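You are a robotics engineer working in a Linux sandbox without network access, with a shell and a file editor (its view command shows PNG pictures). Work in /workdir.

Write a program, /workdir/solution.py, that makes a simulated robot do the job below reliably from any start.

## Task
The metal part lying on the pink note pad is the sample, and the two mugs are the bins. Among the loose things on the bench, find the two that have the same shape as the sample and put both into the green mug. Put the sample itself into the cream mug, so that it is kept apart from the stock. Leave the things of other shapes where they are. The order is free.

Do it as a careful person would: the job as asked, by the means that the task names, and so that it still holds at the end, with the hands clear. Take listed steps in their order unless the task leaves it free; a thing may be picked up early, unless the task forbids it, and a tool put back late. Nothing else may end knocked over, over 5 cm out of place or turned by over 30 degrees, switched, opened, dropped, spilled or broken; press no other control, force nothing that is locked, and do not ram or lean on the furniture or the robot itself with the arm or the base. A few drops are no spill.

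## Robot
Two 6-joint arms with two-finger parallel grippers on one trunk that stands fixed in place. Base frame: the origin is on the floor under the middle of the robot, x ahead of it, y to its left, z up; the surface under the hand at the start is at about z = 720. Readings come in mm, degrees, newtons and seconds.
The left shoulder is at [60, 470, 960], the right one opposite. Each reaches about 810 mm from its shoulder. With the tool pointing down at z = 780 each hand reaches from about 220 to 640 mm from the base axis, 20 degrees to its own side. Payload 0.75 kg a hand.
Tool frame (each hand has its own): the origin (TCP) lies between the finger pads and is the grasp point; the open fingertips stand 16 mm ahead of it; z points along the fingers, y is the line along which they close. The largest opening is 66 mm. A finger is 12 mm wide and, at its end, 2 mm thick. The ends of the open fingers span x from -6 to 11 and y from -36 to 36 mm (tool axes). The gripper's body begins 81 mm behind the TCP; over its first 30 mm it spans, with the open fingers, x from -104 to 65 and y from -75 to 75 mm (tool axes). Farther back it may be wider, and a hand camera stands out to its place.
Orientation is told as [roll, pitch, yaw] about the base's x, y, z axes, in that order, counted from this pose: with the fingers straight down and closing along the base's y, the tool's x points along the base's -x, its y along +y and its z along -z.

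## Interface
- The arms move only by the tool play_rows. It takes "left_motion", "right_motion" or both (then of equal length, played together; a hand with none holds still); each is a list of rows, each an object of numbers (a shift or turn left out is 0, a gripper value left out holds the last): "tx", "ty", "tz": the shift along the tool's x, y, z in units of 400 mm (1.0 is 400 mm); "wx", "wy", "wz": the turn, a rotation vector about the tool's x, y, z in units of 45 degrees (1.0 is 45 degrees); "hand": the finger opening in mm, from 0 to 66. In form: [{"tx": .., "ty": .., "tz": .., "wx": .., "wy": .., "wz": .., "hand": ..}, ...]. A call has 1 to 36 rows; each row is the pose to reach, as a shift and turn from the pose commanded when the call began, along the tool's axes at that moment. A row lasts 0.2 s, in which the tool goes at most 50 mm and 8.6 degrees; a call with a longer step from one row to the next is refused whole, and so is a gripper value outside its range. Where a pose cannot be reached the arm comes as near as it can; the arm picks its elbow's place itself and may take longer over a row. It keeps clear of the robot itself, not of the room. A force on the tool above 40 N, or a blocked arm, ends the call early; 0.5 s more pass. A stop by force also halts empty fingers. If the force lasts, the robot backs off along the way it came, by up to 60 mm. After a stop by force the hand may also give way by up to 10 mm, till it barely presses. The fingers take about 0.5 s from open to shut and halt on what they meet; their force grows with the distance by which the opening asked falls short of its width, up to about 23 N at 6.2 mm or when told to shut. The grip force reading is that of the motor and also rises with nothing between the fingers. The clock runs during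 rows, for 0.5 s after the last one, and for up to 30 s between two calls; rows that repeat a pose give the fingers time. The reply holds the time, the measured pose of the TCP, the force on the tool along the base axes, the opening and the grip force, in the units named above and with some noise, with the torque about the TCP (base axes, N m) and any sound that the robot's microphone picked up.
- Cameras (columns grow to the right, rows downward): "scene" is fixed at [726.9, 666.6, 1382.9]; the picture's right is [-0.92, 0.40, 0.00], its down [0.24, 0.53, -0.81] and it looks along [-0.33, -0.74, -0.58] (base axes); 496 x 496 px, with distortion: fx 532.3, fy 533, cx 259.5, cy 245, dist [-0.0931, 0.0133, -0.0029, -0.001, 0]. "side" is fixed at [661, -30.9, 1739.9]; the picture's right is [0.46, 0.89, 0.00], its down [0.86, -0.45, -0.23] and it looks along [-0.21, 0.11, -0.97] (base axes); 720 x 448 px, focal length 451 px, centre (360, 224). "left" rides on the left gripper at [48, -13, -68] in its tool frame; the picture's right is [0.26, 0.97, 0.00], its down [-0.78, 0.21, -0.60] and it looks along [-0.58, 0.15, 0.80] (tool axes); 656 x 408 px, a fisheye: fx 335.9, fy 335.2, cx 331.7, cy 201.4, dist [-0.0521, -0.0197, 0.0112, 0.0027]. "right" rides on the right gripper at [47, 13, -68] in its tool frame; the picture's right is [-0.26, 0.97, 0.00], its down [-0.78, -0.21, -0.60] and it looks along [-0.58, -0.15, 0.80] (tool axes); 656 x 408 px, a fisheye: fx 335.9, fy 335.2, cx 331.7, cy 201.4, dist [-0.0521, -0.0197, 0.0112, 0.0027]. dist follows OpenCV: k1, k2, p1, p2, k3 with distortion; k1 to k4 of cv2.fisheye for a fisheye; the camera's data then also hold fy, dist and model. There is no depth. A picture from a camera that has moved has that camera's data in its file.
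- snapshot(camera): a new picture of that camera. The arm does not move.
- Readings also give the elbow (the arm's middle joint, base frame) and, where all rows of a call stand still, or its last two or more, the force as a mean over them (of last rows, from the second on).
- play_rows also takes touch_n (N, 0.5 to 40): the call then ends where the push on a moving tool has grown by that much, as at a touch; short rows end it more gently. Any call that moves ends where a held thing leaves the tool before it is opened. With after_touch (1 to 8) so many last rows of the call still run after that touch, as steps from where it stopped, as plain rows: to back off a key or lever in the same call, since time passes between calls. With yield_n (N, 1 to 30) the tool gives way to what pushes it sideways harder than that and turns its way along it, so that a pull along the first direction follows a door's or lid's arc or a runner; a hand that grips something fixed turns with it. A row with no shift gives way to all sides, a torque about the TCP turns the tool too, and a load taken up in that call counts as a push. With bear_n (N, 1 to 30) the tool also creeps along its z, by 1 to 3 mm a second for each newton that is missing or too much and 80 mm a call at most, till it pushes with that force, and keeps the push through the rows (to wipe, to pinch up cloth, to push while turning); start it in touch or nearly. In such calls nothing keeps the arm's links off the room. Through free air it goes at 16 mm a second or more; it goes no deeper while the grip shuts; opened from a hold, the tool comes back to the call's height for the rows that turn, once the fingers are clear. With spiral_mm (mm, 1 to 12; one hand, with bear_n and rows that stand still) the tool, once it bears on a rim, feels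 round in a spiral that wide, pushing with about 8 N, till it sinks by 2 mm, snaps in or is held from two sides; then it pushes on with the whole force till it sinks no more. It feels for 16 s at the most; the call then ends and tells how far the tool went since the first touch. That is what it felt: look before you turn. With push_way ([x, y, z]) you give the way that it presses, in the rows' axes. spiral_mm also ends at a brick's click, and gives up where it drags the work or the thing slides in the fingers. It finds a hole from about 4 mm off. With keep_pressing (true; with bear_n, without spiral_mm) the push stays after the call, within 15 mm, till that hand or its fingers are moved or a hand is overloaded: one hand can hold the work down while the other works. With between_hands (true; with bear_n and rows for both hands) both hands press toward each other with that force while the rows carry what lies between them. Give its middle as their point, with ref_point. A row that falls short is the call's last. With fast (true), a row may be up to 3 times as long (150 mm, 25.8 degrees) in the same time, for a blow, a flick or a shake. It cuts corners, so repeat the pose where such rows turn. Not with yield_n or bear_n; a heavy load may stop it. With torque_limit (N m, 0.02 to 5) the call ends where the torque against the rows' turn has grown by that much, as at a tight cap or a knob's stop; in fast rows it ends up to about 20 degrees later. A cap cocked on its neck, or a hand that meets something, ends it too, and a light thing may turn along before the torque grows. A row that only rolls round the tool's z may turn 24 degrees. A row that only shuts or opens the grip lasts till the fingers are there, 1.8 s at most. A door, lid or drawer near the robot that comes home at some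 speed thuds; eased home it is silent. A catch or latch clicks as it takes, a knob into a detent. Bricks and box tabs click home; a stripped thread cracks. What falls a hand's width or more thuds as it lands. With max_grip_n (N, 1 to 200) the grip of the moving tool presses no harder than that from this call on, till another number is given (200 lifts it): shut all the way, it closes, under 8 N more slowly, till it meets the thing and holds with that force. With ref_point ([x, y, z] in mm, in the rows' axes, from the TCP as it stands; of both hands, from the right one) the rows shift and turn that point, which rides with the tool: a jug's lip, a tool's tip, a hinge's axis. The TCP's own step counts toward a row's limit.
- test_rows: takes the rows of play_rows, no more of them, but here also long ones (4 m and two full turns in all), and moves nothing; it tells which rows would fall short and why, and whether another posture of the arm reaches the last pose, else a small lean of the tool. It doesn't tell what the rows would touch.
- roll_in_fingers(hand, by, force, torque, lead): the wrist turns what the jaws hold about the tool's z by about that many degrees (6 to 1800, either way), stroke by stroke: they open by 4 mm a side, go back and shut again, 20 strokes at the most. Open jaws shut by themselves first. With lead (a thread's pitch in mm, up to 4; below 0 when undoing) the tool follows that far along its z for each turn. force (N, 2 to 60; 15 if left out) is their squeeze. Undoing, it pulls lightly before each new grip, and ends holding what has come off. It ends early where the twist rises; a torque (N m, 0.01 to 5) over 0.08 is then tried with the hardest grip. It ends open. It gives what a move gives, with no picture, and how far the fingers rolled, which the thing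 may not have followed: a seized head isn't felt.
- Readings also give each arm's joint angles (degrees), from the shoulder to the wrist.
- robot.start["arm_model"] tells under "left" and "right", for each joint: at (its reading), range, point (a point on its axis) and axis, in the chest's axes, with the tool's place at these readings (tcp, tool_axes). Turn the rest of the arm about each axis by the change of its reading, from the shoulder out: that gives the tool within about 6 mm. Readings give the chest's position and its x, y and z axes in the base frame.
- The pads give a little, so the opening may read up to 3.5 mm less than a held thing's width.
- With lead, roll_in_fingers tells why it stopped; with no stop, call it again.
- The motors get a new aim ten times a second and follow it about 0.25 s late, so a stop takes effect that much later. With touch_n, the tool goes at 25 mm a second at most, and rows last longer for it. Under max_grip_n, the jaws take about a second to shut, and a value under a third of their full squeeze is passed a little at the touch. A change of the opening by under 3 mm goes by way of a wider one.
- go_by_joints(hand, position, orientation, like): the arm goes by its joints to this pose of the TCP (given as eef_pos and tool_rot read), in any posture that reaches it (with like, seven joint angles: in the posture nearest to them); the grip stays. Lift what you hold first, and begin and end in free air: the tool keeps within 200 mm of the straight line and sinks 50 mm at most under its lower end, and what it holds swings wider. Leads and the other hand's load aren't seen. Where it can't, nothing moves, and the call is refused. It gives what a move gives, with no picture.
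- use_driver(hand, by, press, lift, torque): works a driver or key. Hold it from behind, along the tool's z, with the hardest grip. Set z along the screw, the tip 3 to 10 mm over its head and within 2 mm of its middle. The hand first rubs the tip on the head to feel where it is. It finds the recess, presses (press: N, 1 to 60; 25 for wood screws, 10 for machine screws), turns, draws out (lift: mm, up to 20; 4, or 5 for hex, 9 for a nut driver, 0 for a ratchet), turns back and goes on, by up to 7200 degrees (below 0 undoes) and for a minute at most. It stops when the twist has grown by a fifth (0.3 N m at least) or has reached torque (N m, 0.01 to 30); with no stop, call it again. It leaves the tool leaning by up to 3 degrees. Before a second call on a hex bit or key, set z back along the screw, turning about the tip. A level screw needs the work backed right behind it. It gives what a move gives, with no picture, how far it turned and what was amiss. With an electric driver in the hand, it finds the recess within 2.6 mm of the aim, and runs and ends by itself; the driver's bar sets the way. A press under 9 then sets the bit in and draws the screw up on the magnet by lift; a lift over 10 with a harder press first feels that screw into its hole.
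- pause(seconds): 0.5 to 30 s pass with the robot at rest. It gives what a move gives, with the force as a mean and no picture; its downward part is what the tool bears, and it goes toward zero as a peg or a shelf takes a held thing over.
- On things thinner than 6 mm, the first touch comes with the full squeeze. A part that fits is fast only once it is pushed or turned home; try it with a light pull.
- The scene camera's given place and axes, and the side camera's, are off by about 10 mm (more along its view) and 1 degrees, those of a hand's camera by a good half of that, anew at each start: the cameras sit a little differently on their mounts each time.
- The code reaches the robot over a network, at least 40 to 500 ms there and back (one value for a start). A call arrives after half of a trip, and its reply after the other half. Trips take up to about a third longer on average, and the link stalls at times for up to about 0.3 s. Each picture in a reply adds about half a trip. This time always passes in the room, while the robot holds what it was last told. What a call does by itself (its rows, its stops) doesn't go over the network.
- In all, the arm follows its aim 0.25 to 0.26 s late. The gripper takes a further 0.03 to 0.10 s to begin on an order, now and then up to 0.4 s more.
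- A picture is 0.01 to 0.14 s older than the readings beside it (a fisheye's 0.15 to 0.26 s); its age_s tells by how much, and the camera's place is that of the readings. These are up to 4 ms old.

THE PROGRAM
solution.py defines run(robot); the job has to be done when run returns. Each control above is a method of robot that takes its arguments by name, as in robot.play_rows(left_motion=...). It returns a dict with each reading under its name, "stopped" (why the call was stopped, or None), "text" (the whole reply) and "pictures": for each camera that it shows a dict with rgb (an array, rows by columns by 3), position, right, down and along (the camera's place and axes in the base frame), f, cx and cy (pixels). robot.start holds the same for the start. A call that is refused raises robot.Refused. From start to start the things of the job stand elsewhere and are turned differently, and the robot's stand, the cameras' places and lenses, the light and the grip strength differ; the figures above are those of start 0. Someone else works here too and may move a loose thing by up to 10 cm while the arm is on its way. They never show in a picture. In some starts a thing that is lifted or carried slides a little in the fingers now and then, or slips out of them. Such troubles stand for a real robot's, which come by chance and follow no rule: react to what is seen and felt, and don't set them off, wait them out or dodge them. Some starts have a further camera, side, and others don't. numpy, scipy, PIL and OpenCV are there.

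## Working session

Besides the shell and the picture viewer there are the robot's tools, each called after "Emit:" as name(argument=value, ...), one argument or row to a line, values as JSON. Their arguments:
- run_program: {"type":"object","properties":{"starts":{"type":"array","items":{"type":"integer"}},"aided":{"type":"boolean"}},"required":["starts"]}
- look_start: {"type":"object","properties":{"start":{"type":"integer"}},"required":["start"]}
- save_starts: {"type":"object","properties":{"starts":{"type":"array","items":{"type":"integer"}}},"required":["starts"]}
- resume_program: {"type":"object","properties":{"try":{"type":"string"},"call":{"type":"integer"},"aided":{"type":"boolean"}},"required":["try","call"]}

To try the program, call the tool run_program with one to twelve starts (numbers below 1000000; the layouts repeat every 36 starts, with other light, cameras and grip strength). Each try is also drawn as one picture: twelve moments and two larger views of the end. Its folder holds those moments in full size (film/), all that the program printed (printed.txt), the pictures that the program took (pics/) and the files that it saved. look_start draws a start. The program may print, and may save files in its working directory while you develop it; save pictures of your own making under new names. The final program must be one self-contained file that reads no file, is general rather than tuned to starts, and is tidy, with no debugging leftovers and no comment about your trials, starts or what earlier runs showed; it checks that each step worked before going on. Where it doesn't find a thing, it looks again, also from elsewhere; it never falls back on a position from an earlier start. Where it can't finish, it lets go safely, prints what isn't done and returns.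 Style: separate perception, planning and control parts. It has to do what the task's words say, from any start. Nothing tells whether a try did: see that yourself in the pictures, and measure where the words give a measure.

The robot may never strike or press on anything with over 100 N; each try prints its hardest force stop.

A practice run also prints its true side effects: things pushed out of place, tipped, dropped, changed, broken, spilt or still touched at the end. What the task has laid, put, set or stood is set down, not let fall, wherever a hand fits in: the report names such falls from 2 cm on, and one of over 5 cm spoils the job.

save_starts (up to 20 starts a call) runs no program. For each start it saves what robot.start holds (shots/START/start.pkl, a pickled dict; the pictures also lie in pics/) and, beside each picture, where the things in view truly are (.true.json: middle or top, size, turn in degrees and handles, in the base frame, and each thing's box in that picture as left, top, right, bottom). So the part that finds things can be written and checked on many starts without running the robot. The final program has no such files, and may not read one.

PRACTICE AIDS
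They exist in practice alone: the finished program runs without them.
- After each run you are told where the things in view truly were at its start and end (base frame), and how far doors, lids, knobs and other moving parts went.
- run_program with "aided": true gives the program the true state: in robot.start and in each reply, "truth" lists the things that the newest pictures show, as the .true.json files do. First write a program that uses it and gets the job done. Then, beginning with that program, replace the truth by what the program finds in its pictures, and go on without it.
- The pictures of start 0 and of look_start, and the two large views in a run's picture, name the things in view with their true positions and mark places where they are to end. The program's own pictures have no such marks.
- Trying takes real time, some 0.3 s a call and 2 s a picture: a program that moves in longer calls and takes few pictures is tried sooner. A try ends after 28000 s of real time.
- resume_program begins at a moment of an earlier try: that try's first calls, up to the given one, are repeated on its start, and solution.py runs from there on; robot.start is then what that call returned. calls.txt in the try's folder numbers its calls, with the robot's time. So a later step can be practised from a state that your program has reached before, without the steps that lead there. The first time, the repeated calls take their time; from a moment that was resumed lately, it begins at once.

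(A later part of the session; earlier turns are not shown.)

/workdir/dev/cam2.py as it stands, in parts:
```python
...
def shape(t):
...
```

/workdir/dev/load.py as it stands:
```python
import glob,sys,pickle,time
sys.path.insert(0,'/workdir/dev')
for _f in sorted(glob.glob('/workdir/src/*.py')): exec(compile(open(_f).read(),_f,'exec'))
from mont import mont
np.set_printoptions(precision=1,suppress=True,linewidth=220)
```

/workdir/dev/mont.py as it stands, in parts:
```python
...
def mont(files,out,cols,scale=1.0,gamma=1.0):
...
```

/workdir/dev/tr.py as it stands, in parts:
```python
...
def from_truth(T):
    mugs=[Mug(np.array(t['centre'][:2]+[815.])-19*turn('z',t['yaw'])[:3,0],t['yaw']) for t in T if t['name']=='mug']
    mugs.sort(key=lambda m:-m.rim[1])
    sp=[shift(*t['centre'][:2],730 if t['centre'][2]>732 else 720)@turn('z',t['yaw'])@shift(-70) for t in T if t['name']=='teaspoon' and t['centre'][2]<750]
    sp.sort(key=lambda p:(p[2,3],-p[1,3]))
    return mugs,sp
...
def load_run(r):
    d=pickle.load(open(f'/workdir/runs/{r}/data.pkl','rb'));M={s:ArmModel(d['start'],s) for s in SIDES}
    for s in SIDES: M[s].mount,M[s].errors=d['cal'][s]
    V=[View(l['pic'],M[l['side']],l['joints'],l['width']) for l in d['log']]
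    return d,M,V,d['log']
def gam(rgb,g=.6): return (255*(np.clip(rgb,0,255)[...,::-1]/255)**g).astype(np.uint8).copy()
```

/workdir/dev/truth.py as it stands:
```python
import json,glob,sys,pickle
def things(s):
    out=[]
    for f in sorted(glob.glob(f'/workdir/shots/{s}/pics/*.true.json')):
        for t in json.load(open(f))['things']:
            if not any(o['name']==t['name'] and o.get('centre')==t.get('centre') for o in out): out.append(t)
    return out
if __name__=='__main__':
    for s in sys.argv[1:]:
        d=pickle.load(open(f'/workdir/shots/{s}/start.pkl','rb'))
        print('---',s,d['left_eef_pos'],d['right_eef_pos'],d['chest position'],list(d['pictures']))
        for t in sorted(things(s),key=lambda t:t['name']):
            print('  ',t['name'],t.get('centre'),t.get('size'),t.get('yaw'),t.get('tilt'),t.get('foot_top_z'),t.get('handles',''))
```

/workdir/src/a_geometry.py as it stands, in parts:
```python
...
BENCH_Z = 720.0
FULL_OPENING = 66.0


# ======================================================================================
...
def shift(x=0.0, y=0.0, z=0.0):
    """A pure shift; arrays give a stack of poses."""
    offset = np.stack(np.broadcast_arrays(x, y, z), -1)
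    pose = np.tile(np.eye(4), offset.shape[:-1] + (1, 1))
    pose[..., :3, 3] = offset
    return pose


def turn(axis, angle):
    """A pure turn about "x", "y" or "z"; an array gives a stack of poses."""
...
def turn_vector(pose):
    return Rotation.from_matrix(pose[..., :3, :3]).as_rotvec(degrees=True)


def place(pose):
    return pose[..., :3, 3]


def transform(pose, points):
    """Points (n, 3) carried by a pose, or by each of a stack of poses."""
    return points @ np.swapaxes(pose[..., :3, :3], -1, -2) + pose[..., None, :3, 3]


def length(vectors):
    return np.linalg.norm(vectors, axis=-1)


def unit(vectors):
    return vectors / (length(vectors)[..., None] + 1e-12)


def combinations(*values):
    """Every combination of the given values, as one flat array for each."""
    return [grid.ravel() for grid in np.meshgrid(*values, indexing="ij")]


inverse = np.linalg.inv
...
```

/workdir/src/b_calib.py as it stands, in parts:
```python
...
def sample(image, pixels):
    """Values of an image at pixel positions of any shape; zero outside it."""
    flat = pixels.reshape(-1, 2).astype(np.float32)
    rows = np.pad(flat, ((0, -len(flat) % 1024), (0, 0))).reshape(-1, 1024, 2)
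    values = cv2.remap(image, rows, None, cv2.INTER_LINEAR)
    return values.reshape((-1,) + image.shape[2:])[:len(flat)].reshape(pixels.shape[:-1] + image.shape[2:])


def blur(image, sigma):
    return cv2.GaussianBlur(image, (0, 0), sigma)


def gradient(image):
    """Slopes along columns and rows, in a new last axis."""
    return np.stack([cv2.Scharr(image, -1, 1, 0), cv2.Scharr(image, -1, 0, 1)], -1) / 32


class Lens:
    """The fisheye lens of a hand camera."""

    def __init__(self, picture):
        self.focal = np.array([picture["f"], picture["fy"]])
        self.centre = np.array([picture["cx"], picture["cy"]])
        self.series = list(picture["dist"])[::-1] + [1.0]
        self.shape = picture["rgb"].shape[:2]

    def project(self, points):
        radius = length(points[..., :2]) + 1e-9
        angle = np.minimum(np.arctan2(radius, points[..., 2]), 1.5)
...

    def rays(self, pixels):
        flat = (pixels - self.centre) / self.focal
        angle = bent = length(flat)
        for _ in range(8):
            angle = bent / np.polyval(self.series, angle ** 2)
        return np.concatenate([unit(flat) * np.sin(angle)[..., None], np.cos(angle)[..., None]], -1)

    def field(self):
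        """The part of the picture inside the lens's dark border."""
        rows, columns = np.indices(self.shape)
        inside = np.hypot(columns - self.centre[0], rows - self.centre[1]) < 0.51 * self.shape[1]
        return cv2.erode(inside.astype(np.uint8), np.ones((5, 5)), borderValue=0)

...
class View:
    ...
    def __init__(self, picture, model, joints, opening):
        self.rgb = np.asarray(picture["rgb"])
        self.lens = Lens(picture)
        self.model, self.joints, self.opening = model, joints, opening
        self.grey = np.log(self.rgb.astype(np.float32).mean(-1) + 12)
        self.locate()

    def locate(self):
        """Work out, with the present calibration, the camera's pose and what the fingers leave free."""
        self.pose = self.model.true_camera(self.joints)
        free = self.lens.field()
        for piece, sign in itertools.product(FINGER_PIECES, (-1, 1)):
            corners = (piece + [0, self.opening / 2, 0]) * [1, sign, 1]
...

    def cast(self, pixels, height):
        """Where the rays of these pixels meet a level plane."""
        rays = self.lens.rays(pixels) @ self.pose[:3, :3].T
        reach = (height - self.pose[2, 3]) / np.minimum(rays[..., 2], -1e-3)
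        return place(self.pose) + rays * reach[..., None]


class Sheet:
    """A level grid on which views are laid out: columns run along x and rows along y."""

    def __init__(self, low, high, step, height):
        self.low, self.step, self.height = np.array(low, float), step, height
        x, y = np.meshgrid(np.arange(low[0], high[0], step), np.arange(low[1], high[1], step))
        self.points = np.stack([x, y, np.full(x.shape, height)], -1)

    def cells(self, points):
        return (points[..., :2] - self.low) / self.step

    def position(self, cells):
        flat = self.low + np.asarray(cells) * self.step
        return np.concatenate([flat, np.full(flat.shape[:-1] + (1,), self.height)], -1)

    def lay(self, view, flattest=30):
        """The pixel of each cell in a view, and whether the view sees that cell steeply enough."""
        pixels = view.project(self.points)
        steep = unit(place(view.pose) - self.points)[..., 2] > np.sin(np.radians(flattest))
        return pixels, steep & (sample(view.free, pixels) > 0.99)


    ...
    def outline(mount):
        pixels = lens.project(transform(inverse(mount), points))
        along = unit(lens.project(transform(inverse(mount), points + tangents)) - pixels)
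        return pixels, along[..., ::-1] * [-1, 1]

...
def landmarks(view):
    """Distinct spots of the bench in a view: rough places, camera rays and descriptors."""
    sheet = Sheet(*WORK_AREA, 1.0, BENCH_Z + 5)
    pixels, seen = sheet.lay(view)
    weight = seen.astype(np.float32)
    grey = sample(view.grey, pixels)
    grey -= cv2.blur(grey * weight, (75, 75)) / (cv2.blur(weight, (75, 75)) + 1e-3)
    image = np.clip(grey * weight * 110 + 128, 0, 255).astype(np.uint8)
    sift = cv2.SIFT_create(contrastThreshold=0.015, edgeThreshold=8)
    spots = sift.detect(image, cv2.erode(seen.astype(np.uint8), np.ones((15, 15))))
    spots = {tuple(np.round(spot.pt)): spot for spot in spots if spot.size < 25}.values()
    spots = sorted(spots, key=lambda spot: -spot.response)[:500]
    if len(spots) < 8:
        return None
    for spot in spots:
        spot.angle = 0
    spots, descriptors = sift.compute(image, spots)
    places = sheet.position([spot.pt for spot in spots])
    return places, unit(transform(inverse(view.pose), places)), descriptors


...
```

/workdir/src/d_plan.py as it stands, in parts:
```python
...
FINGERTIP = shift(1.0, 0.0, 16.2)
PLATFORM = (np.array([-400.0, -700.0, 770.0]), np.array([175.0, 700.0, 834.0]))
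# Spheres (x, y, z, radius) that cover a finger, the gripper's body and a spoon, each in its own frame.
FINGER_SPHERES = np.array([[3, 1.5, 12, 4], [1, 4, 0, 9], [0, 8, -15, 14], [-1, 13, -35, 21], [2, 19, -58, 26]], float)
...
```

View /workdir/dev/m1.png

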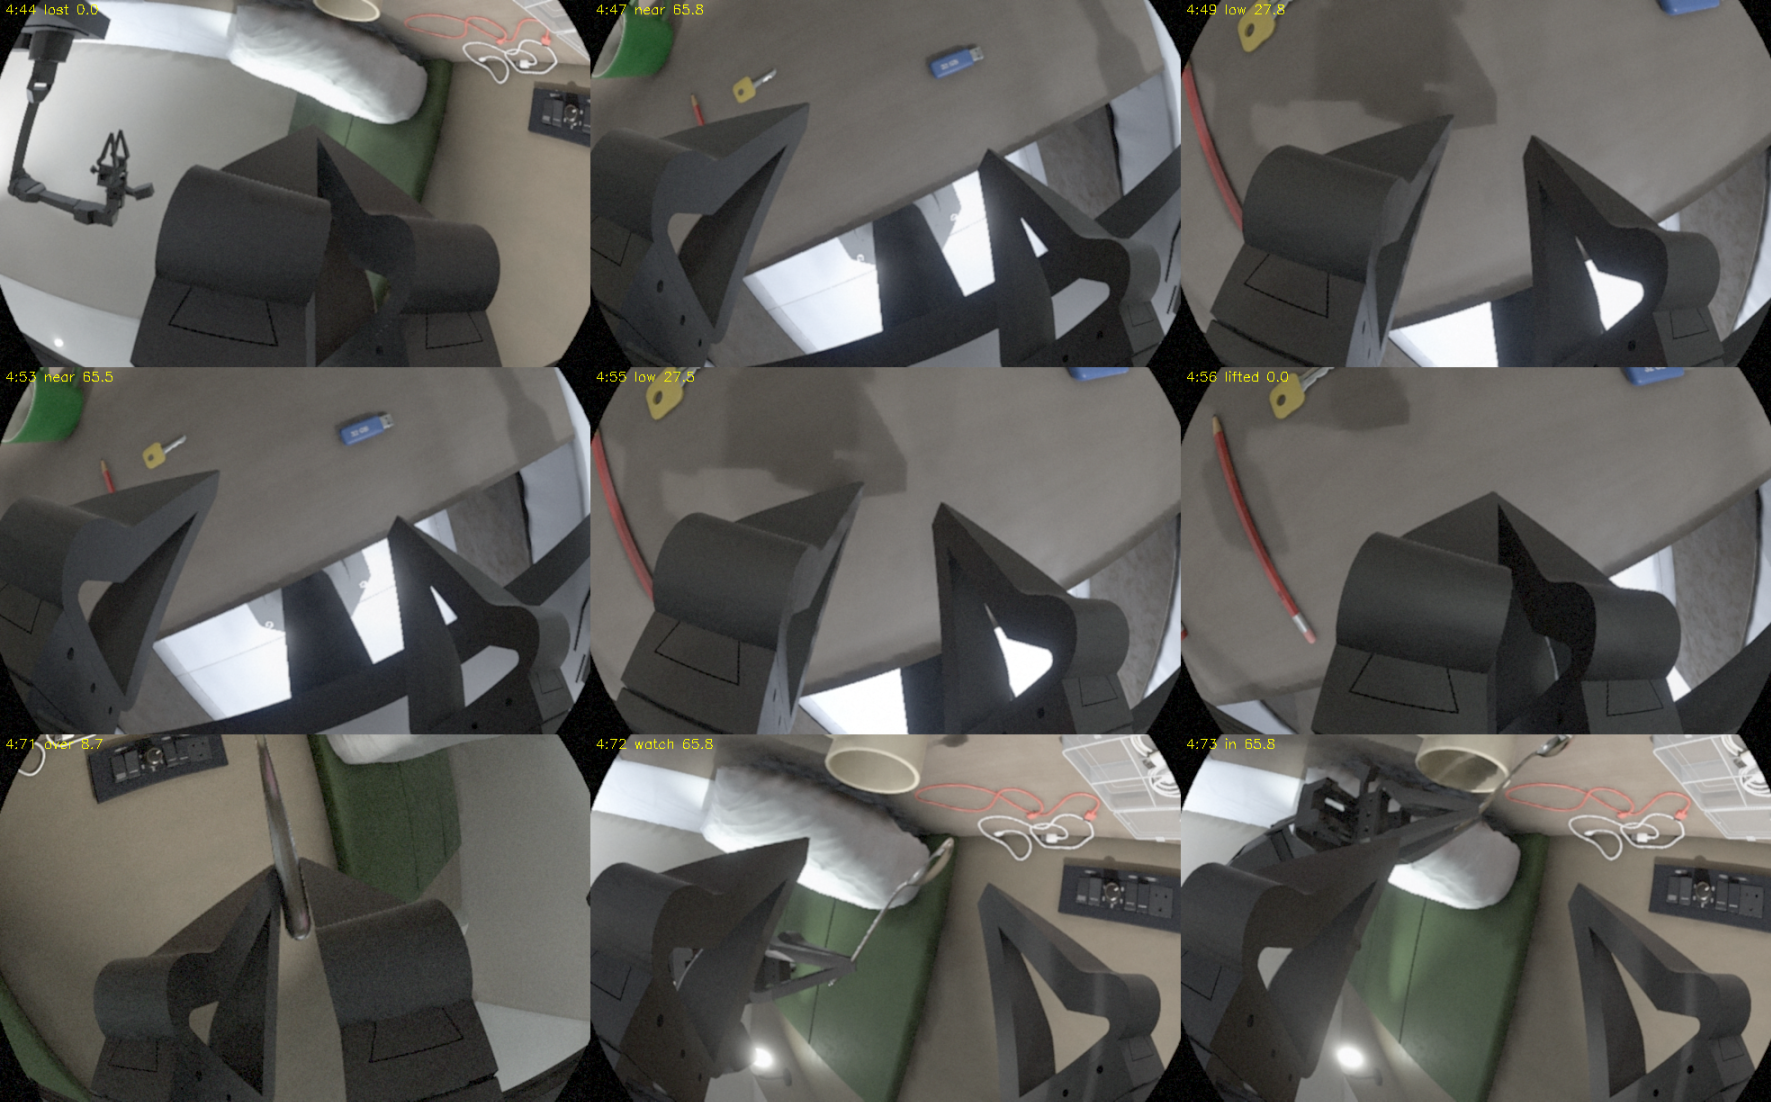

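```bash
cd /workdir/src && python3 - <<'EOF'
s=open('b_calib.py').read()
s=s.replace('''class Lens:''','''def edge_field(colour, mask):
    """Edge directions as doubled-angle vectors: of length near 1 on clear edges, near 0 in the grain."""
    across, down = np.moveaxis(gradient(blur(colour, 0.8)), -1, 0)
    xx, yy, xy = (np.einsum("ijk,ijk->ij", a, b) for a, b in ((across, across), (down, down), (across, down)))
    grain = np.percentile((xx + yy)[mask > 0][::7], 35)
    return np.stack([xx - yy, 2 * xy], -1) * (mask / (xx + yy + 12 * grain + 1e-3))[..., None].astype(np.float32)


class Lens:''')
s=s.replace('''        self.grey = np.log(self.rgb.astype(np.float32).mean(-1) + 12)
        self.locate()
''','''        self.locate()

    @property
    def colour(self):
        """The picture in logarithms, where light and colour cast only add."""
        return np.log(self.rgb.astype(np.float32) + 12)
''')
s=s.replace('''.astype(np.float32)

    def project(self, points):
        return self.lens.project((points - place(self.pose)) @ self.pose[:3, :3])
''','''.astype(np.float32)
        self.edges = []

    def project(self, points):
        return self.lens.project((points - place(self.pose)) @ self.pose[:3, :3])

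    def sees(self, points, pixels):
        """Whether points are in the picture and hidden neither by the fingers nor by the platform."""
        rise = place(self.pose) - points
        overhang = PLATFORM[1] - points
        behind = (overhang[..., 0] > 0) & (overhang[..., 0] * rise[..., 2] > overhang[..., 2] * rise[..., 0])
        return (sample(self.free, pixels) > 0.99) & ~behind

    def edge_support(self, points, tangents, tolerance):
        """How clearly edges run along the tangents, within so many mm of the points; and which are seen."""
        if not self.edges:
            self.edges = [edge_field(self.colour, self.free)]
            for _ in range(4):
                self.edges.append(cv2.pyrDown(self.edges[-1]))
        distance = length(points.reshape(-1, 3).mean(0) - place(self.pose))
        level = int(np.clip(np.round(np.log2(tolerance * self.lens.focal[0] / distance / 0.7)), 0, 4))
        pixels = self.project(points)
        x, y = np.moveaxis(unit(self.project(points + tangents) - pixels), -1, 0)
        edges, seen = sample(self.edges[level], pixels / 2 ** level), self.sees(points, pixels)
        return (edges[..., 0] * (y * y - x * x) - edges[..., 1] * 2 * x * y) * seen, seen
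''')
a=s.index('    def cast(self');b=s.index('class Sheet')
s=s[:a].rstrip()+'\n\n\n'+s[b:]
a=s.index('    def rays(self');b=s.index('    def field(')
s=s[:a]+s[b:]
s=s.replace('steep & (sample(view.free, pixels) > 0.99)','steep & view.sees(self.points, pixels)').replace('sample(view.grey, pixels)','sample(view.colour.mean(-1), pixels)')
open('b_calib.py','w').write(s)
s=open('d_plan.py').read()
l='PLATFORM = (np.array([-400.0, -700.0, 770.0]), np.array([175.0, 700.0, 834.0]))\n'
open('d_plan.py','w').write(s.replace(l,''))
s=open('a_geometry.py').read()
s=s.replace('FULL_OPENING = 66.0\n','FULL_OPENING = 66.0\n# Two corners of the slab that the arms stand on.\n'+l)
s=s.replace('return np.linalg.norm(vectors, axis=-1)','return np.sqrt(np.einsum("...i,...i->...", vectors, vectors))')
open('a_geometry.py','w').write(s)
EOF
cat > c_things.py <<'EOF'
# ======================================================================================
# Perception: mugs, note pad and spoons
# ======================================================================================

MUG_RADIUS, MUG_HEIGHT, MUG_FLOOR = 39.0, 95.0, 7.0
SPOON_LENGTH = 140.0
SEARCH_AREA = ((110, -440), (790, 450))


class Outline:
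    """Curves, in a thing's own frame, along which it shows edges; they are judged in named parts."""

    def __init__(self, **parts):
        curves = [(name, curve) for name, (_, members) in parts.items() for curve in members]
        self.points = np.vstack([curve for _, curve in curves])
        self.tangents = np.vstack([unit(np.gradient(curve, axis=0)) for _, curve in curves])
        names = np.concatenate([[name] * len(curve) for name, curve in curves])
        self.members = np.array([names == name for name in parts], float).T
        self.weights = np.array([weight for weight, _ in parts.values()])

    def support(self, views, poses, tolerance):
        """The mean edge support of each part, for each pose."""
        points = transform(poses, self.points)
        tangents = self.tangents @ np.swapaxes(poses[..., :3, :3], -1, -2)
        total, count = np.sum([view.edge_support(points, tangents, tolerance) for view in views], 0) @ self.members
        return total / np.maximum(count, 0.6 * self.members.sum(0))

    def score(self, views, poses, tolerance):
        parts = self.support(views, poses, tolerance)
        return np.where(self.weights < 0, np.maximum(parts, 0), parts) @ self.weights

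    def fit(self, views, pose_of, spread, tolerances, trials=200):
        """Search round zero, ever more finely, for the values whose pose the pictures support best."""
        random = np.random.default_rng(0)
        spread = np.array(spread, float)
        kept, scatter = np.zeros((1, len(spread))), np.diag(spread ** 2)
        for tolerance in tolerances:
            values = kept[random.integers(len(kept), size=trials)] + random.multivariate_normal(0 * spread, scatter, trials)
            values = np.vstack([kept, values])
            scores = self.score(views, pose_of(*values.T), tolerance) - 0.002 * ((values / spread) ** 2).sum(1)
            kept = values[np.argsort(-scores)[:trials // 14]]
            scatter = 0.5 * np.cov(kept.T) + 0.1 * scatter
        return pose_of(*kept[:3].mean(0))


def handle_height(along):
    """Height of the middle of a lying spoon's handle, so far from its end."""
    return np.interp(along, [0, 12, 22, 32, 52, 72, 84, 93], [1.8, 1.4, 2.0, 3.4, 7.0, 10.7, 12.3, 11.5])


def handle_curves(first, last, count, beside=0.0):
    along = np.linspace(first, last, count)
    half_width = np.interp(along, [15, 30, 50, 70, 88], [4.3, 4.0, 3.4, 2.7, 2.3]) + beside
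    return [np.c_[along, sign * half_width, handle_height(along)] for sign in (-1, 1)]


def bowl_curve(beside=0.0):
    angle = np.radians(np.linspace(-160, 160, 22))
    along = 116.5 + (23.5 + beside) * np.cos(angle)
    return np.c_[along, (14.4 + beside) * np.sin(angle) * (1 - 0.08 * np.cos(angle)),
                 np.interp(along, [93, 115, 140], [11, 8.3, 7.3])]


def circle(radius, count=36):
    angle = np.linspace(0, 2 * np.pi, count, endpoint=False)
    return radius * np.c_[np.cos(angle), np.sin(angle), 0 * angle]


# A spoon's frame: x runs from the end of the handle to the tip of the bowl, z up from what it lies on.
SPOON = Outline(handle=(0.5, handle_curves(4, 88, 15)),
                bowl=(0.45, [bowl_curve()]),
                end=(0.05, [np.array([[0.8, -2.2, 1.8], [0, 0, 1.8], [0.8, 2.2, 1.8]])]),
                beyond=(-0.15, handle_curves(-22, -7, 3)),
                beside=(-0.35, handle_curves(4, 80, 6, 8.0) + [bowl_curve(8.0)[1:-1:2]]))
RIM = Outline(outer=(0.6, [circle(MUG_RADIUS)]), inner=(0.4, [circle(MUG_RADIUS - 4)]))
SPOON_MIDDLE = shift(70.0, 0.0, 7.0)


def middle(spoon):
    return place(spoon @ SPOON_MIDDLE)


def fused_edges(views, low, high, height, flattest):
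    """The edges that the views agree on in a level plane, and the grid that they lie on."""
    sheet = Sheet(low, high, 1.0, height)
    total, count = np.zeros(sheet.points.shape[:2] + (2,), np.float32), 0.5
    for view in views:
        pixels, seen = sheet.lay(view, flattest)
        if seen.sum() > 100:
            total += edge_field(sample(view.colour, pixels), seen)
            count = count + seen[..., None]
    return cv2.pyrDown((total / count).astype(np.float32)), Sheet(low, high, 2.0, height)


def sweep(edges, sheet, outline, pose, weights):
    """Weighted edge support of an outline, posed about each cell of a sheet."""
    points = transform(pose, outline.points)[:, :2] / sheet.step
    x, y = unit((outline.tangents @ pose[:3, :3].T)[:, :2]).T
    reach = int(abs(points).max()) + 2
    columns, rows = np.round(points + reach).astype(int).T
    support = 0
    for channel, factor in enumerate((y * y - x * x, -2 * x * y)):
        kernel = np.zeros((2 * reach + 1,) * 2, np.float32)
        np.add.at(kernel, (rows, columns), factor * (outline.members @ (weights / outline.members.sum(0))))
        support = support + cv2.filter2D(edges[..., channel], -1, kernel, borderType=cv2.BORDER_CONSTANT)
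    return support


def peaks(scores, size, count):
    """Indices of the highest local maxima of an array."""
    found = np.argwhere((scores == ndimage.maximum_filter(scores, size, mode="wrap")) & (scores > 0.02))
    return found[np.argsort(-scores[tuple(found.T)])[:count]]


def views_of(views, point, flattest=35, most=8):
    """The nearest views that see a point."""
    seeing = [view for view in views if view.sees(point, view.project(point))
              and unit(place(view.pose) - point)[2] > np.sin(np.radians(flattest))]
    return sorted(seeing, key=lambda view: length(place(view.pose) - point))[:most]


def area_round(point, reach):
    return np.maximum(point[:2] - reach, SEARCH_AREA[0]), np.minimum(point[:2] + reach, SEARCH_AREA[1])


def refine_spoon(views, spoon, spread=(4, 2, 2, 2, 1.2, 8)):
    """Fit a lying spoon's pose; gives it with how well the weaker of its handle and bowl is seen."""
    def pose_of(along, across, up, yaw, pitch, roll):
        return (spoon @ SPOON_MIDDLE @ shift(along, across, up) @ turn("z", yaw) @ turn("y", pitch)
                @ turn("x", roll) @ inverse(SPOON_MIDDLE))

    pose = SPOON.fit(views, pose_of, spread, (2.5, 1.5, 1.0, 0.8, 0.8))
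    handle, bowl, _, beyond, beside = SPOON.support(views, pose, 0.8)
    return pose, np.sqrt(max(handle, 0) * max(bowl, 0)) - 0.15 * max(beyond, 0) - 0.5 * max(beside, 0)


def find_spoons(views, area=SEARCH_AREA, candidates=14):
    """Things with a spoon's outline that lie in an area: pose and likeness, the likest first."""
    edges, sheet = fused_edges(views, *area, BENCH_Z + 8, 38)
    poses = turn("z", np.arange(0, 360, 4)) @ inverse(SPOON_MIDDLE)
    scores = np.array([np.sqrt(np.maximum(sweep(edges, sheet, SPOON, pose, [1, 0, 0, -0.3, -0.5]), 0)
                               * np.maximum(sweep(edges, sheet, SPOON, pose, [0, 1, 0, 0, -0.3]), 0))
                       for pose in poses])
    fitted = []
    for heading, row, column in peaks(scores, (9, 15, 15), candidates):
        centre = sheet.position([column, row])
        near = views_of(views, centre)
        if near:
            fitted.append(refine_spoon(near, shift(*centre - [0, 0, 1]) @ poses[heading]))
    found = []
    for pose, likeness in sorted(fitted, key=lambda item: -item[1]):
        line = transform(pose, SPOON.points[:15])
        if all(np.median(length(line[:, None] - transform(other, SPOON.points)).min(1)) > 7 for other, _ in found):
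            found.append((pose, likeness))
    return found


@dataclass(eq=False)
class Mug:
    rim: np.ndarray
    handle: float
    green: float = 0.0
    roundness: float = 0.0
    spoons: list = field(default_factory=list)


def wall_colour(view, rim):
    """The colour of the side of a mug that faces a view, if enough of it is in the picture."""
    toward = place(view.pose) - rim
    bearing, drop = combinations(np.degrees(np.arctan2(toward[1], toward[0])) + np.arange(-45, 46, 15), range(12, 80, 10))
    points = rim + place(turn("z", bearing) @ shift(MUG_RADIUS - 1, 0, -drop))
    pixels = view.project(points)
    seen = view.sees(points, pixels)
    if seen.sum() < 10 or length(toward[:2]) < 80:
        return None
    return np.median(sample(view.colour, pixels)[seen], 0)


def handle_bearing(views, rim):
    """The direction in which a mug's handle stands out."""
    angle = np.radians(np.linspace(-40, 90, 12))
    curves = [np.c_[46 + 27 * np.cos(angle), np.full(12, y), -41 + 27 * np.sin(angle)] for y in (-5.5, 5.5)]
    bearings = np.arange(0, 360, 3)
    return bearings[Outline(ear=(1.0, curves)).score(views, shift(*rim) @ turn("z", bearings), 2.0).argmax()]


def find_mugs(views, area=SEARCH_AREA):
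    """Mugs in an area, found by their rims, the clearest first."""
    edges, sheet = fused_edges(views, *area, BENCH_Z + MUG_HEIGHT - 1, 14)
    mugs = []
    for row, column in peaks(sweep(edges, sheet, RIM, np.eye(4), RIM.weights), 25, 5):
        centre = sheet.position([column, row])
        near = views_of(views, centre, 14)
        if not near:
            continue
        pose = RIM.fit(near, lambda *offset: shift(*centre) @ shift(*offset),
                       (2, 2, 2 if len(near) > 1 else 0.3), (1.5, 0.8, 0.8), 100)
        colours = [colour for colour in (wall_colour(view, place(pose)) for view in near) if colour is not None]
        if colours:
            mugs.append(Mug(place(pose) + [0, 0, 1], handle_bearing(near, place(pose)),
                            np.median(np.array(colours) @ [-1, 1, 0]), RIM.score(near, pose, 0.8)))
    return sorted(mugs, key=lambda mug: -mug.roundness)


class BenchMap:
    """The bench from above, fused from all views: where the pink pad is and where nothing lies."""

    def __init__(self, views):
        self.sheet = Sheet(*SEARCH_AREA, 2.0, BENCH_Z + 6)
        layers = []
        for view in views:
            pixels, seen = self.sheet.lay(view, 38)
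            layers.append(np.ma.array(sample(blur(view.colour, 1.0), pixels), mask=np.dstack([~seen] * 3)))
        layers = np.ma.array(layers)
        for _ in range(4):
            coarse = layers[:, ::5, ::5]
            casts = np.ma.median((coarse - np.ma.median(coarse, 0)).reshape(len(views), -1, 3), 1)
            layers -= casts.filled(0)[:, None, None]
        fused = np.ma.median(layers, 0)
        self.seen = ~np.ma.getmaskarray(fused)[..., 0]
        self.colour = (fused - np.median(fused.data[self.seen], 0)).filled(0).astype(np.float32)

    def find_pad(self):
        """The middle of the pink note pad, or None."""
        red, green, blue = np.moveaxis(self.colour, -1, 0)
        pink = ((red - green > 0.12) & (blue - green > 0.06)).astype(np.uint8)
        pink = cv2.morphologyEx(pink, cv2.MORPH_OPEN, np.ones((5, 5)))
        pink = cv2.morphologyEx(pink, cv2.MORPH_CLOSE, np.ones((15, 15)))
        _, _, stats, centres = cv2.connectedComponentsWithStats(pink)
        areas = np.r_[0, stats[1:, cv2.CC_STAT_AREA]] * self.sheet.step ** 2
        return self.sheet.position(centres[areas.argmax()]) if areas.max() > 2000 else None

    def free_space(self, spoons):
        """A function that gives the distance from all that is not bare bench, these spoons left out."""
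        levels = np.clip(self.colour * 70 + 128, 0, 255).astype(np.uint8)
        odd = abs(levels.astype(float) - cv2.medianBlur(levels, 25)).max(-1) / 70 > 0.13
        red, green, blue = np.moveaxis(blur(self.colour, 1.0), -1, 0)
        odd |= (abs(red - green - 0.03) > 0.12) | (abs(blue - red + 0.07) > 0.19) | ~self.seen
        odd = odd.astype(np.uint8)
        for spoon in spoons:
            cells = self.sheet.cells(transform(spoon, SPOON.points))
            cv2.fillConvexPoly(odd, cv2.convexHull(np.round(cells).astype(np.int32)), 0)
        odd = cv2.morphologyEx(odd, cv2.MORPH_OPEN, np.ones((2, 2)))
        distance = cv2.distanceTransform(1 - odd, cv2.DIST_L2, 5) * self.sheet.step
        return lambda points: sample(distance, self.sheet.cells(points))


EOF
cd ../dev; cat > t_det.py <<'EOF'
from tr import *
from truth import things
ims=[]
for r in sys.argv[1:]:
    d,M,V,L=load_run(r);V=V[:18];s=int(r.split('start')[1]);tm,ts=from_truth(things(s%36))
    t0=time.time();B=BenchMap(V);pad=B.find_pad();t1=time.time();S=find_spoons(V);t2=time.time();G=find_mugs(V);t3=time.time()
    print(r,'t %.1f %.1f %.1f'%(t1-t0,t2-t1,t3-t2),'pad',None if pad is None else pad-middle(ts[2]))
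    for p,l in S[:5]:
        t=min(ts,key=lambda t:length(middle(t)-middle(p)));e=middle(p)-middle(t)
        print('   spoon %.2f'%l,(100*SPOON.support(views_of(V,middle(p)),p,.8)).round(),*((e,turn_vector(inverse(t)@p)) if length(e)<20 else('FALSE',middle(p))))
    for g in G[:3]:
        t=min(tm,key=lambda t:length(t.rim-g.rim));print('   mug %.2f green %.2f'%(g.roundness,g.green),g.rim-t.rim,(g.handle-t.handle+180)%360-180)
    f=B.free_space([p for p,_ in S[:3]])(B.sheet.points);im=gam(np.exp(B.colour)*70-12);im[f<.1,2]=255;im[(f>22)&(f<25),1]=200;ims.append(im)
mont(ims,'m1.png',4,1.3)
EOF
python3 t_det.py 005_start0 006_start{1,2,3,4,5,34}
```

```text
005_start0 t 0.9 5.8 1.8 pad [  6.9   1.2 -11. ]
   spoon 0.59 [84. 50. 55. -0. 12.] [ 7.8 -0.6  2. ] [-0.7 -0.4  0.7]
   spoon 0.53 [71. 51. 54. -1. 15.] [ 6.  -0.5  0.6] [-1.5 -0.6  0.3]
   spoon 0.46 [ 64.  41. -15.  -0.  11.] FALSE [403.  332.3 726.6]
   spoon 0.44 [75. 23.  2. 16. -1.] FALSE [151.3 174.  727.9]
   spoon 0.37 [71. 27. -4. -1. 12.] FALSE [370.8 146.6 726.5]
   mug 0.75 green 0.61 [ 6.8 -1.3 -0.3] 0.0
   mug 0.64 green -0.10 [ 8.4 -0.6  0. ] 3.0
   mug 0.22 green -0.10 [-382.7 -239.7    1.2] 105.0
006_start1 t 0.8 5.7 1.9 pad [ -0.2  -1.4 -11. ]
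   spoon 0.61 [80. 64. 87. -2. 21.] [-0.7 -1.6 -0.6] [-2.8 -1.1 -0.4]
   spoon 0.51 [ 66.  46. -18.  -0.  10.] FALSE [394.8 331.2 725.9]
   spoon 0.50 [74. 41. 48.  5.  9.] [ 0.8 -1.7 -2.1] [-3.1 -1.1 -0. ]
   spoon 0.47 [68. 43. -8. -1. 14.] FALSE [400.2 348.7 728. ]
   spoon 0.40 [ 78.  28. -22.  24.   6.] FALSE [ 140.6 -166.5  726.8]
   mug 0.73 green 0.64 [-0.6 -2.2 -1.5] 1.0
   mug 0.65 green -0.07 [ 1.  -2.8 -0.5] -113.0
   mug 0.23 green -0.03 [-379.6  211.6   -0. ] 106.0
006_start2 t 0.9 6.2 2.0 pad [  5.1   4.  -11. ]
   spoon 0.59 [81. 56. 86. -2. 16.] [2.5 1.9 1.7] [-2.6 -1.1 -0.2]
   spoon 0.45 [63. 44. -7.  3. 14.] FALSE [297.6 334.8 729.4]
   spoon 0.43 [ 60.  45. -26.   4.  17.] FALSE [739.5 444.  732.7]
   spoon 0.43 [42. 59.  3. -3. 14.] [5.4 2.3 1.8] [-0.8 -0.7  0.4]
   spoon 0.35 [47. 26. -5.  3.  2.] FALSE [721.4 -83.  724.4]
   mug 0.78 green 0.62 [2.2 3.5 2.6] 0.0
   mug 0.69 green -0.10 [6.  2.5 1.8] 3.0
   mug 0.34 green -0.10 [236.2 -16.3  -0.5] -141.0
006_start3 t 0.7 5.6 1.9 pad [  2.6   3.8 -11. ]
   spoon 0.55 [84. 48. 67. -1. 17.] [ 1.2  2.3 -1.1] [ 0.9 -0.8  0.9]
   spoon 0.48 [62. 47. 46.  0. 12.] [2.1 2.2 2.2] [ 1.7 -0.8  1.1]
   spoon 0.45 [ 58.  38. -21.  -1.   5.] FALSE [294.  285.3 726.2]
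   spoon 0.44 [ 66.  40. -18.   2.  16.] FALSE [299.2 302.  726.6]
   spoon 0.37 [61. 31. -7.  6. 12.] FALSE [745.3 394.3 725. ]
   mug 0.77 green 0.54 [ 0.2  6.5 -0. ] -2.0
   mug 0.64 green -0.06 [1.8 4.6 3.8] 1.0
   mug 0.24 green -0.12 [258.2 -71.    0.2] -116.0
006_start4 t 0.8 6.1 1.9 pad [ -3.3  -4.5 -11. ]
   spoon 0.55 [82. 46. 50. -3. 12.] [-0.7 -5.2 -2.2] [-1.5 -0.7 -0.1]
   spoon 0.51 [84. 49. 53. 25. 19.] [ 2.  -2.4 -1.3] [-1.6 -0.2 -1.1]
   spoon 0.47 [60. 42. -2. -1.  7.] FALSE [452.9 295.  725.7]
   spoon 0.40 [53. 48. -6.  1. 22.] FALSE [449.3 277.9 725.2]
   spoon 0.38 [52. 30. 58. -1.  3.] [ 3.  -5.4 -7.7] [-11.5  -1.3   4.6]
   mug 0.74 green 0.62 [ 1.5 -7.7 -3.7] 1.0
   mug 0.68 green -0.03 [-5.3 -7.9 -0.4] -2.0
   mug 0.18 green 0.02 [-482.6 -177.1   -0.5] -20.0
006_start5 t 0.8 5.5 1.8 pad [ -2.7  -3.6 -11. ]
   spoon 0.48 [69. 40. 54. -0.  9.] [-2.6 -3.3  0.2] [ 1.6 -0.8  0.5]
   spoon 0.45 [77. 31. 21. -1.  7.] [ 0.4 -3.3  1.3] [-0.9 -0.3 -0.3]
   spoon 0.38 [ 34.  56. -16.  27.   3.] FALSE [ 297.1 -212.7  722. ]
   spoon 0.36 [41. 37. -4. -2.  6.] FALSE [348.2 298.5 728.8]
   spoon 0.36 [ 44.  35. -13.   2.   7.] FALSE [343.  280.7 727.7]
   mug 0.74 green 0.64 [-1.1 -2.   0.9] -155.0
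   mug 0.61 green -0.07 [-2.6 -5.2  2.4] 1.0
   mug 0.22 green -0.11 [179.8 -16.6  -3.1] -23.0
006_start34 t 0.9 5.4 1.7 pad [  3.8   3.6 -11. ]
   spoon 0.55 [63. 55. 76. -5.  7.] [-0.5  2.4  1.1] [-6.3 -0.9  0.6]
   spoon 0.44 [64. 40. -2. -1. 13.] FALSE [298.6 301.  729.7]
   spoon 0.42 [56. 41. -3. -3. 11.] FALSE [299.5 285.  726.5]
   spoon 0.38 [ 59.  33. -61.   1.  12.] FALSE [732.8 393.9 728.6]
   spoon 0.33 [ 57.  30.  17. -13.  16.] FALSE [725.3 415.2 727.3]
   mug 0.73 green -0.08 [ 1.4  4.5 -1.3] -1.0
   mug 0.67 green 0.40 [2.6 2.7 0.1] 0.0
   mug 0.22 green -0.15 [188.5 -92.5  -1.5] -127.0
```

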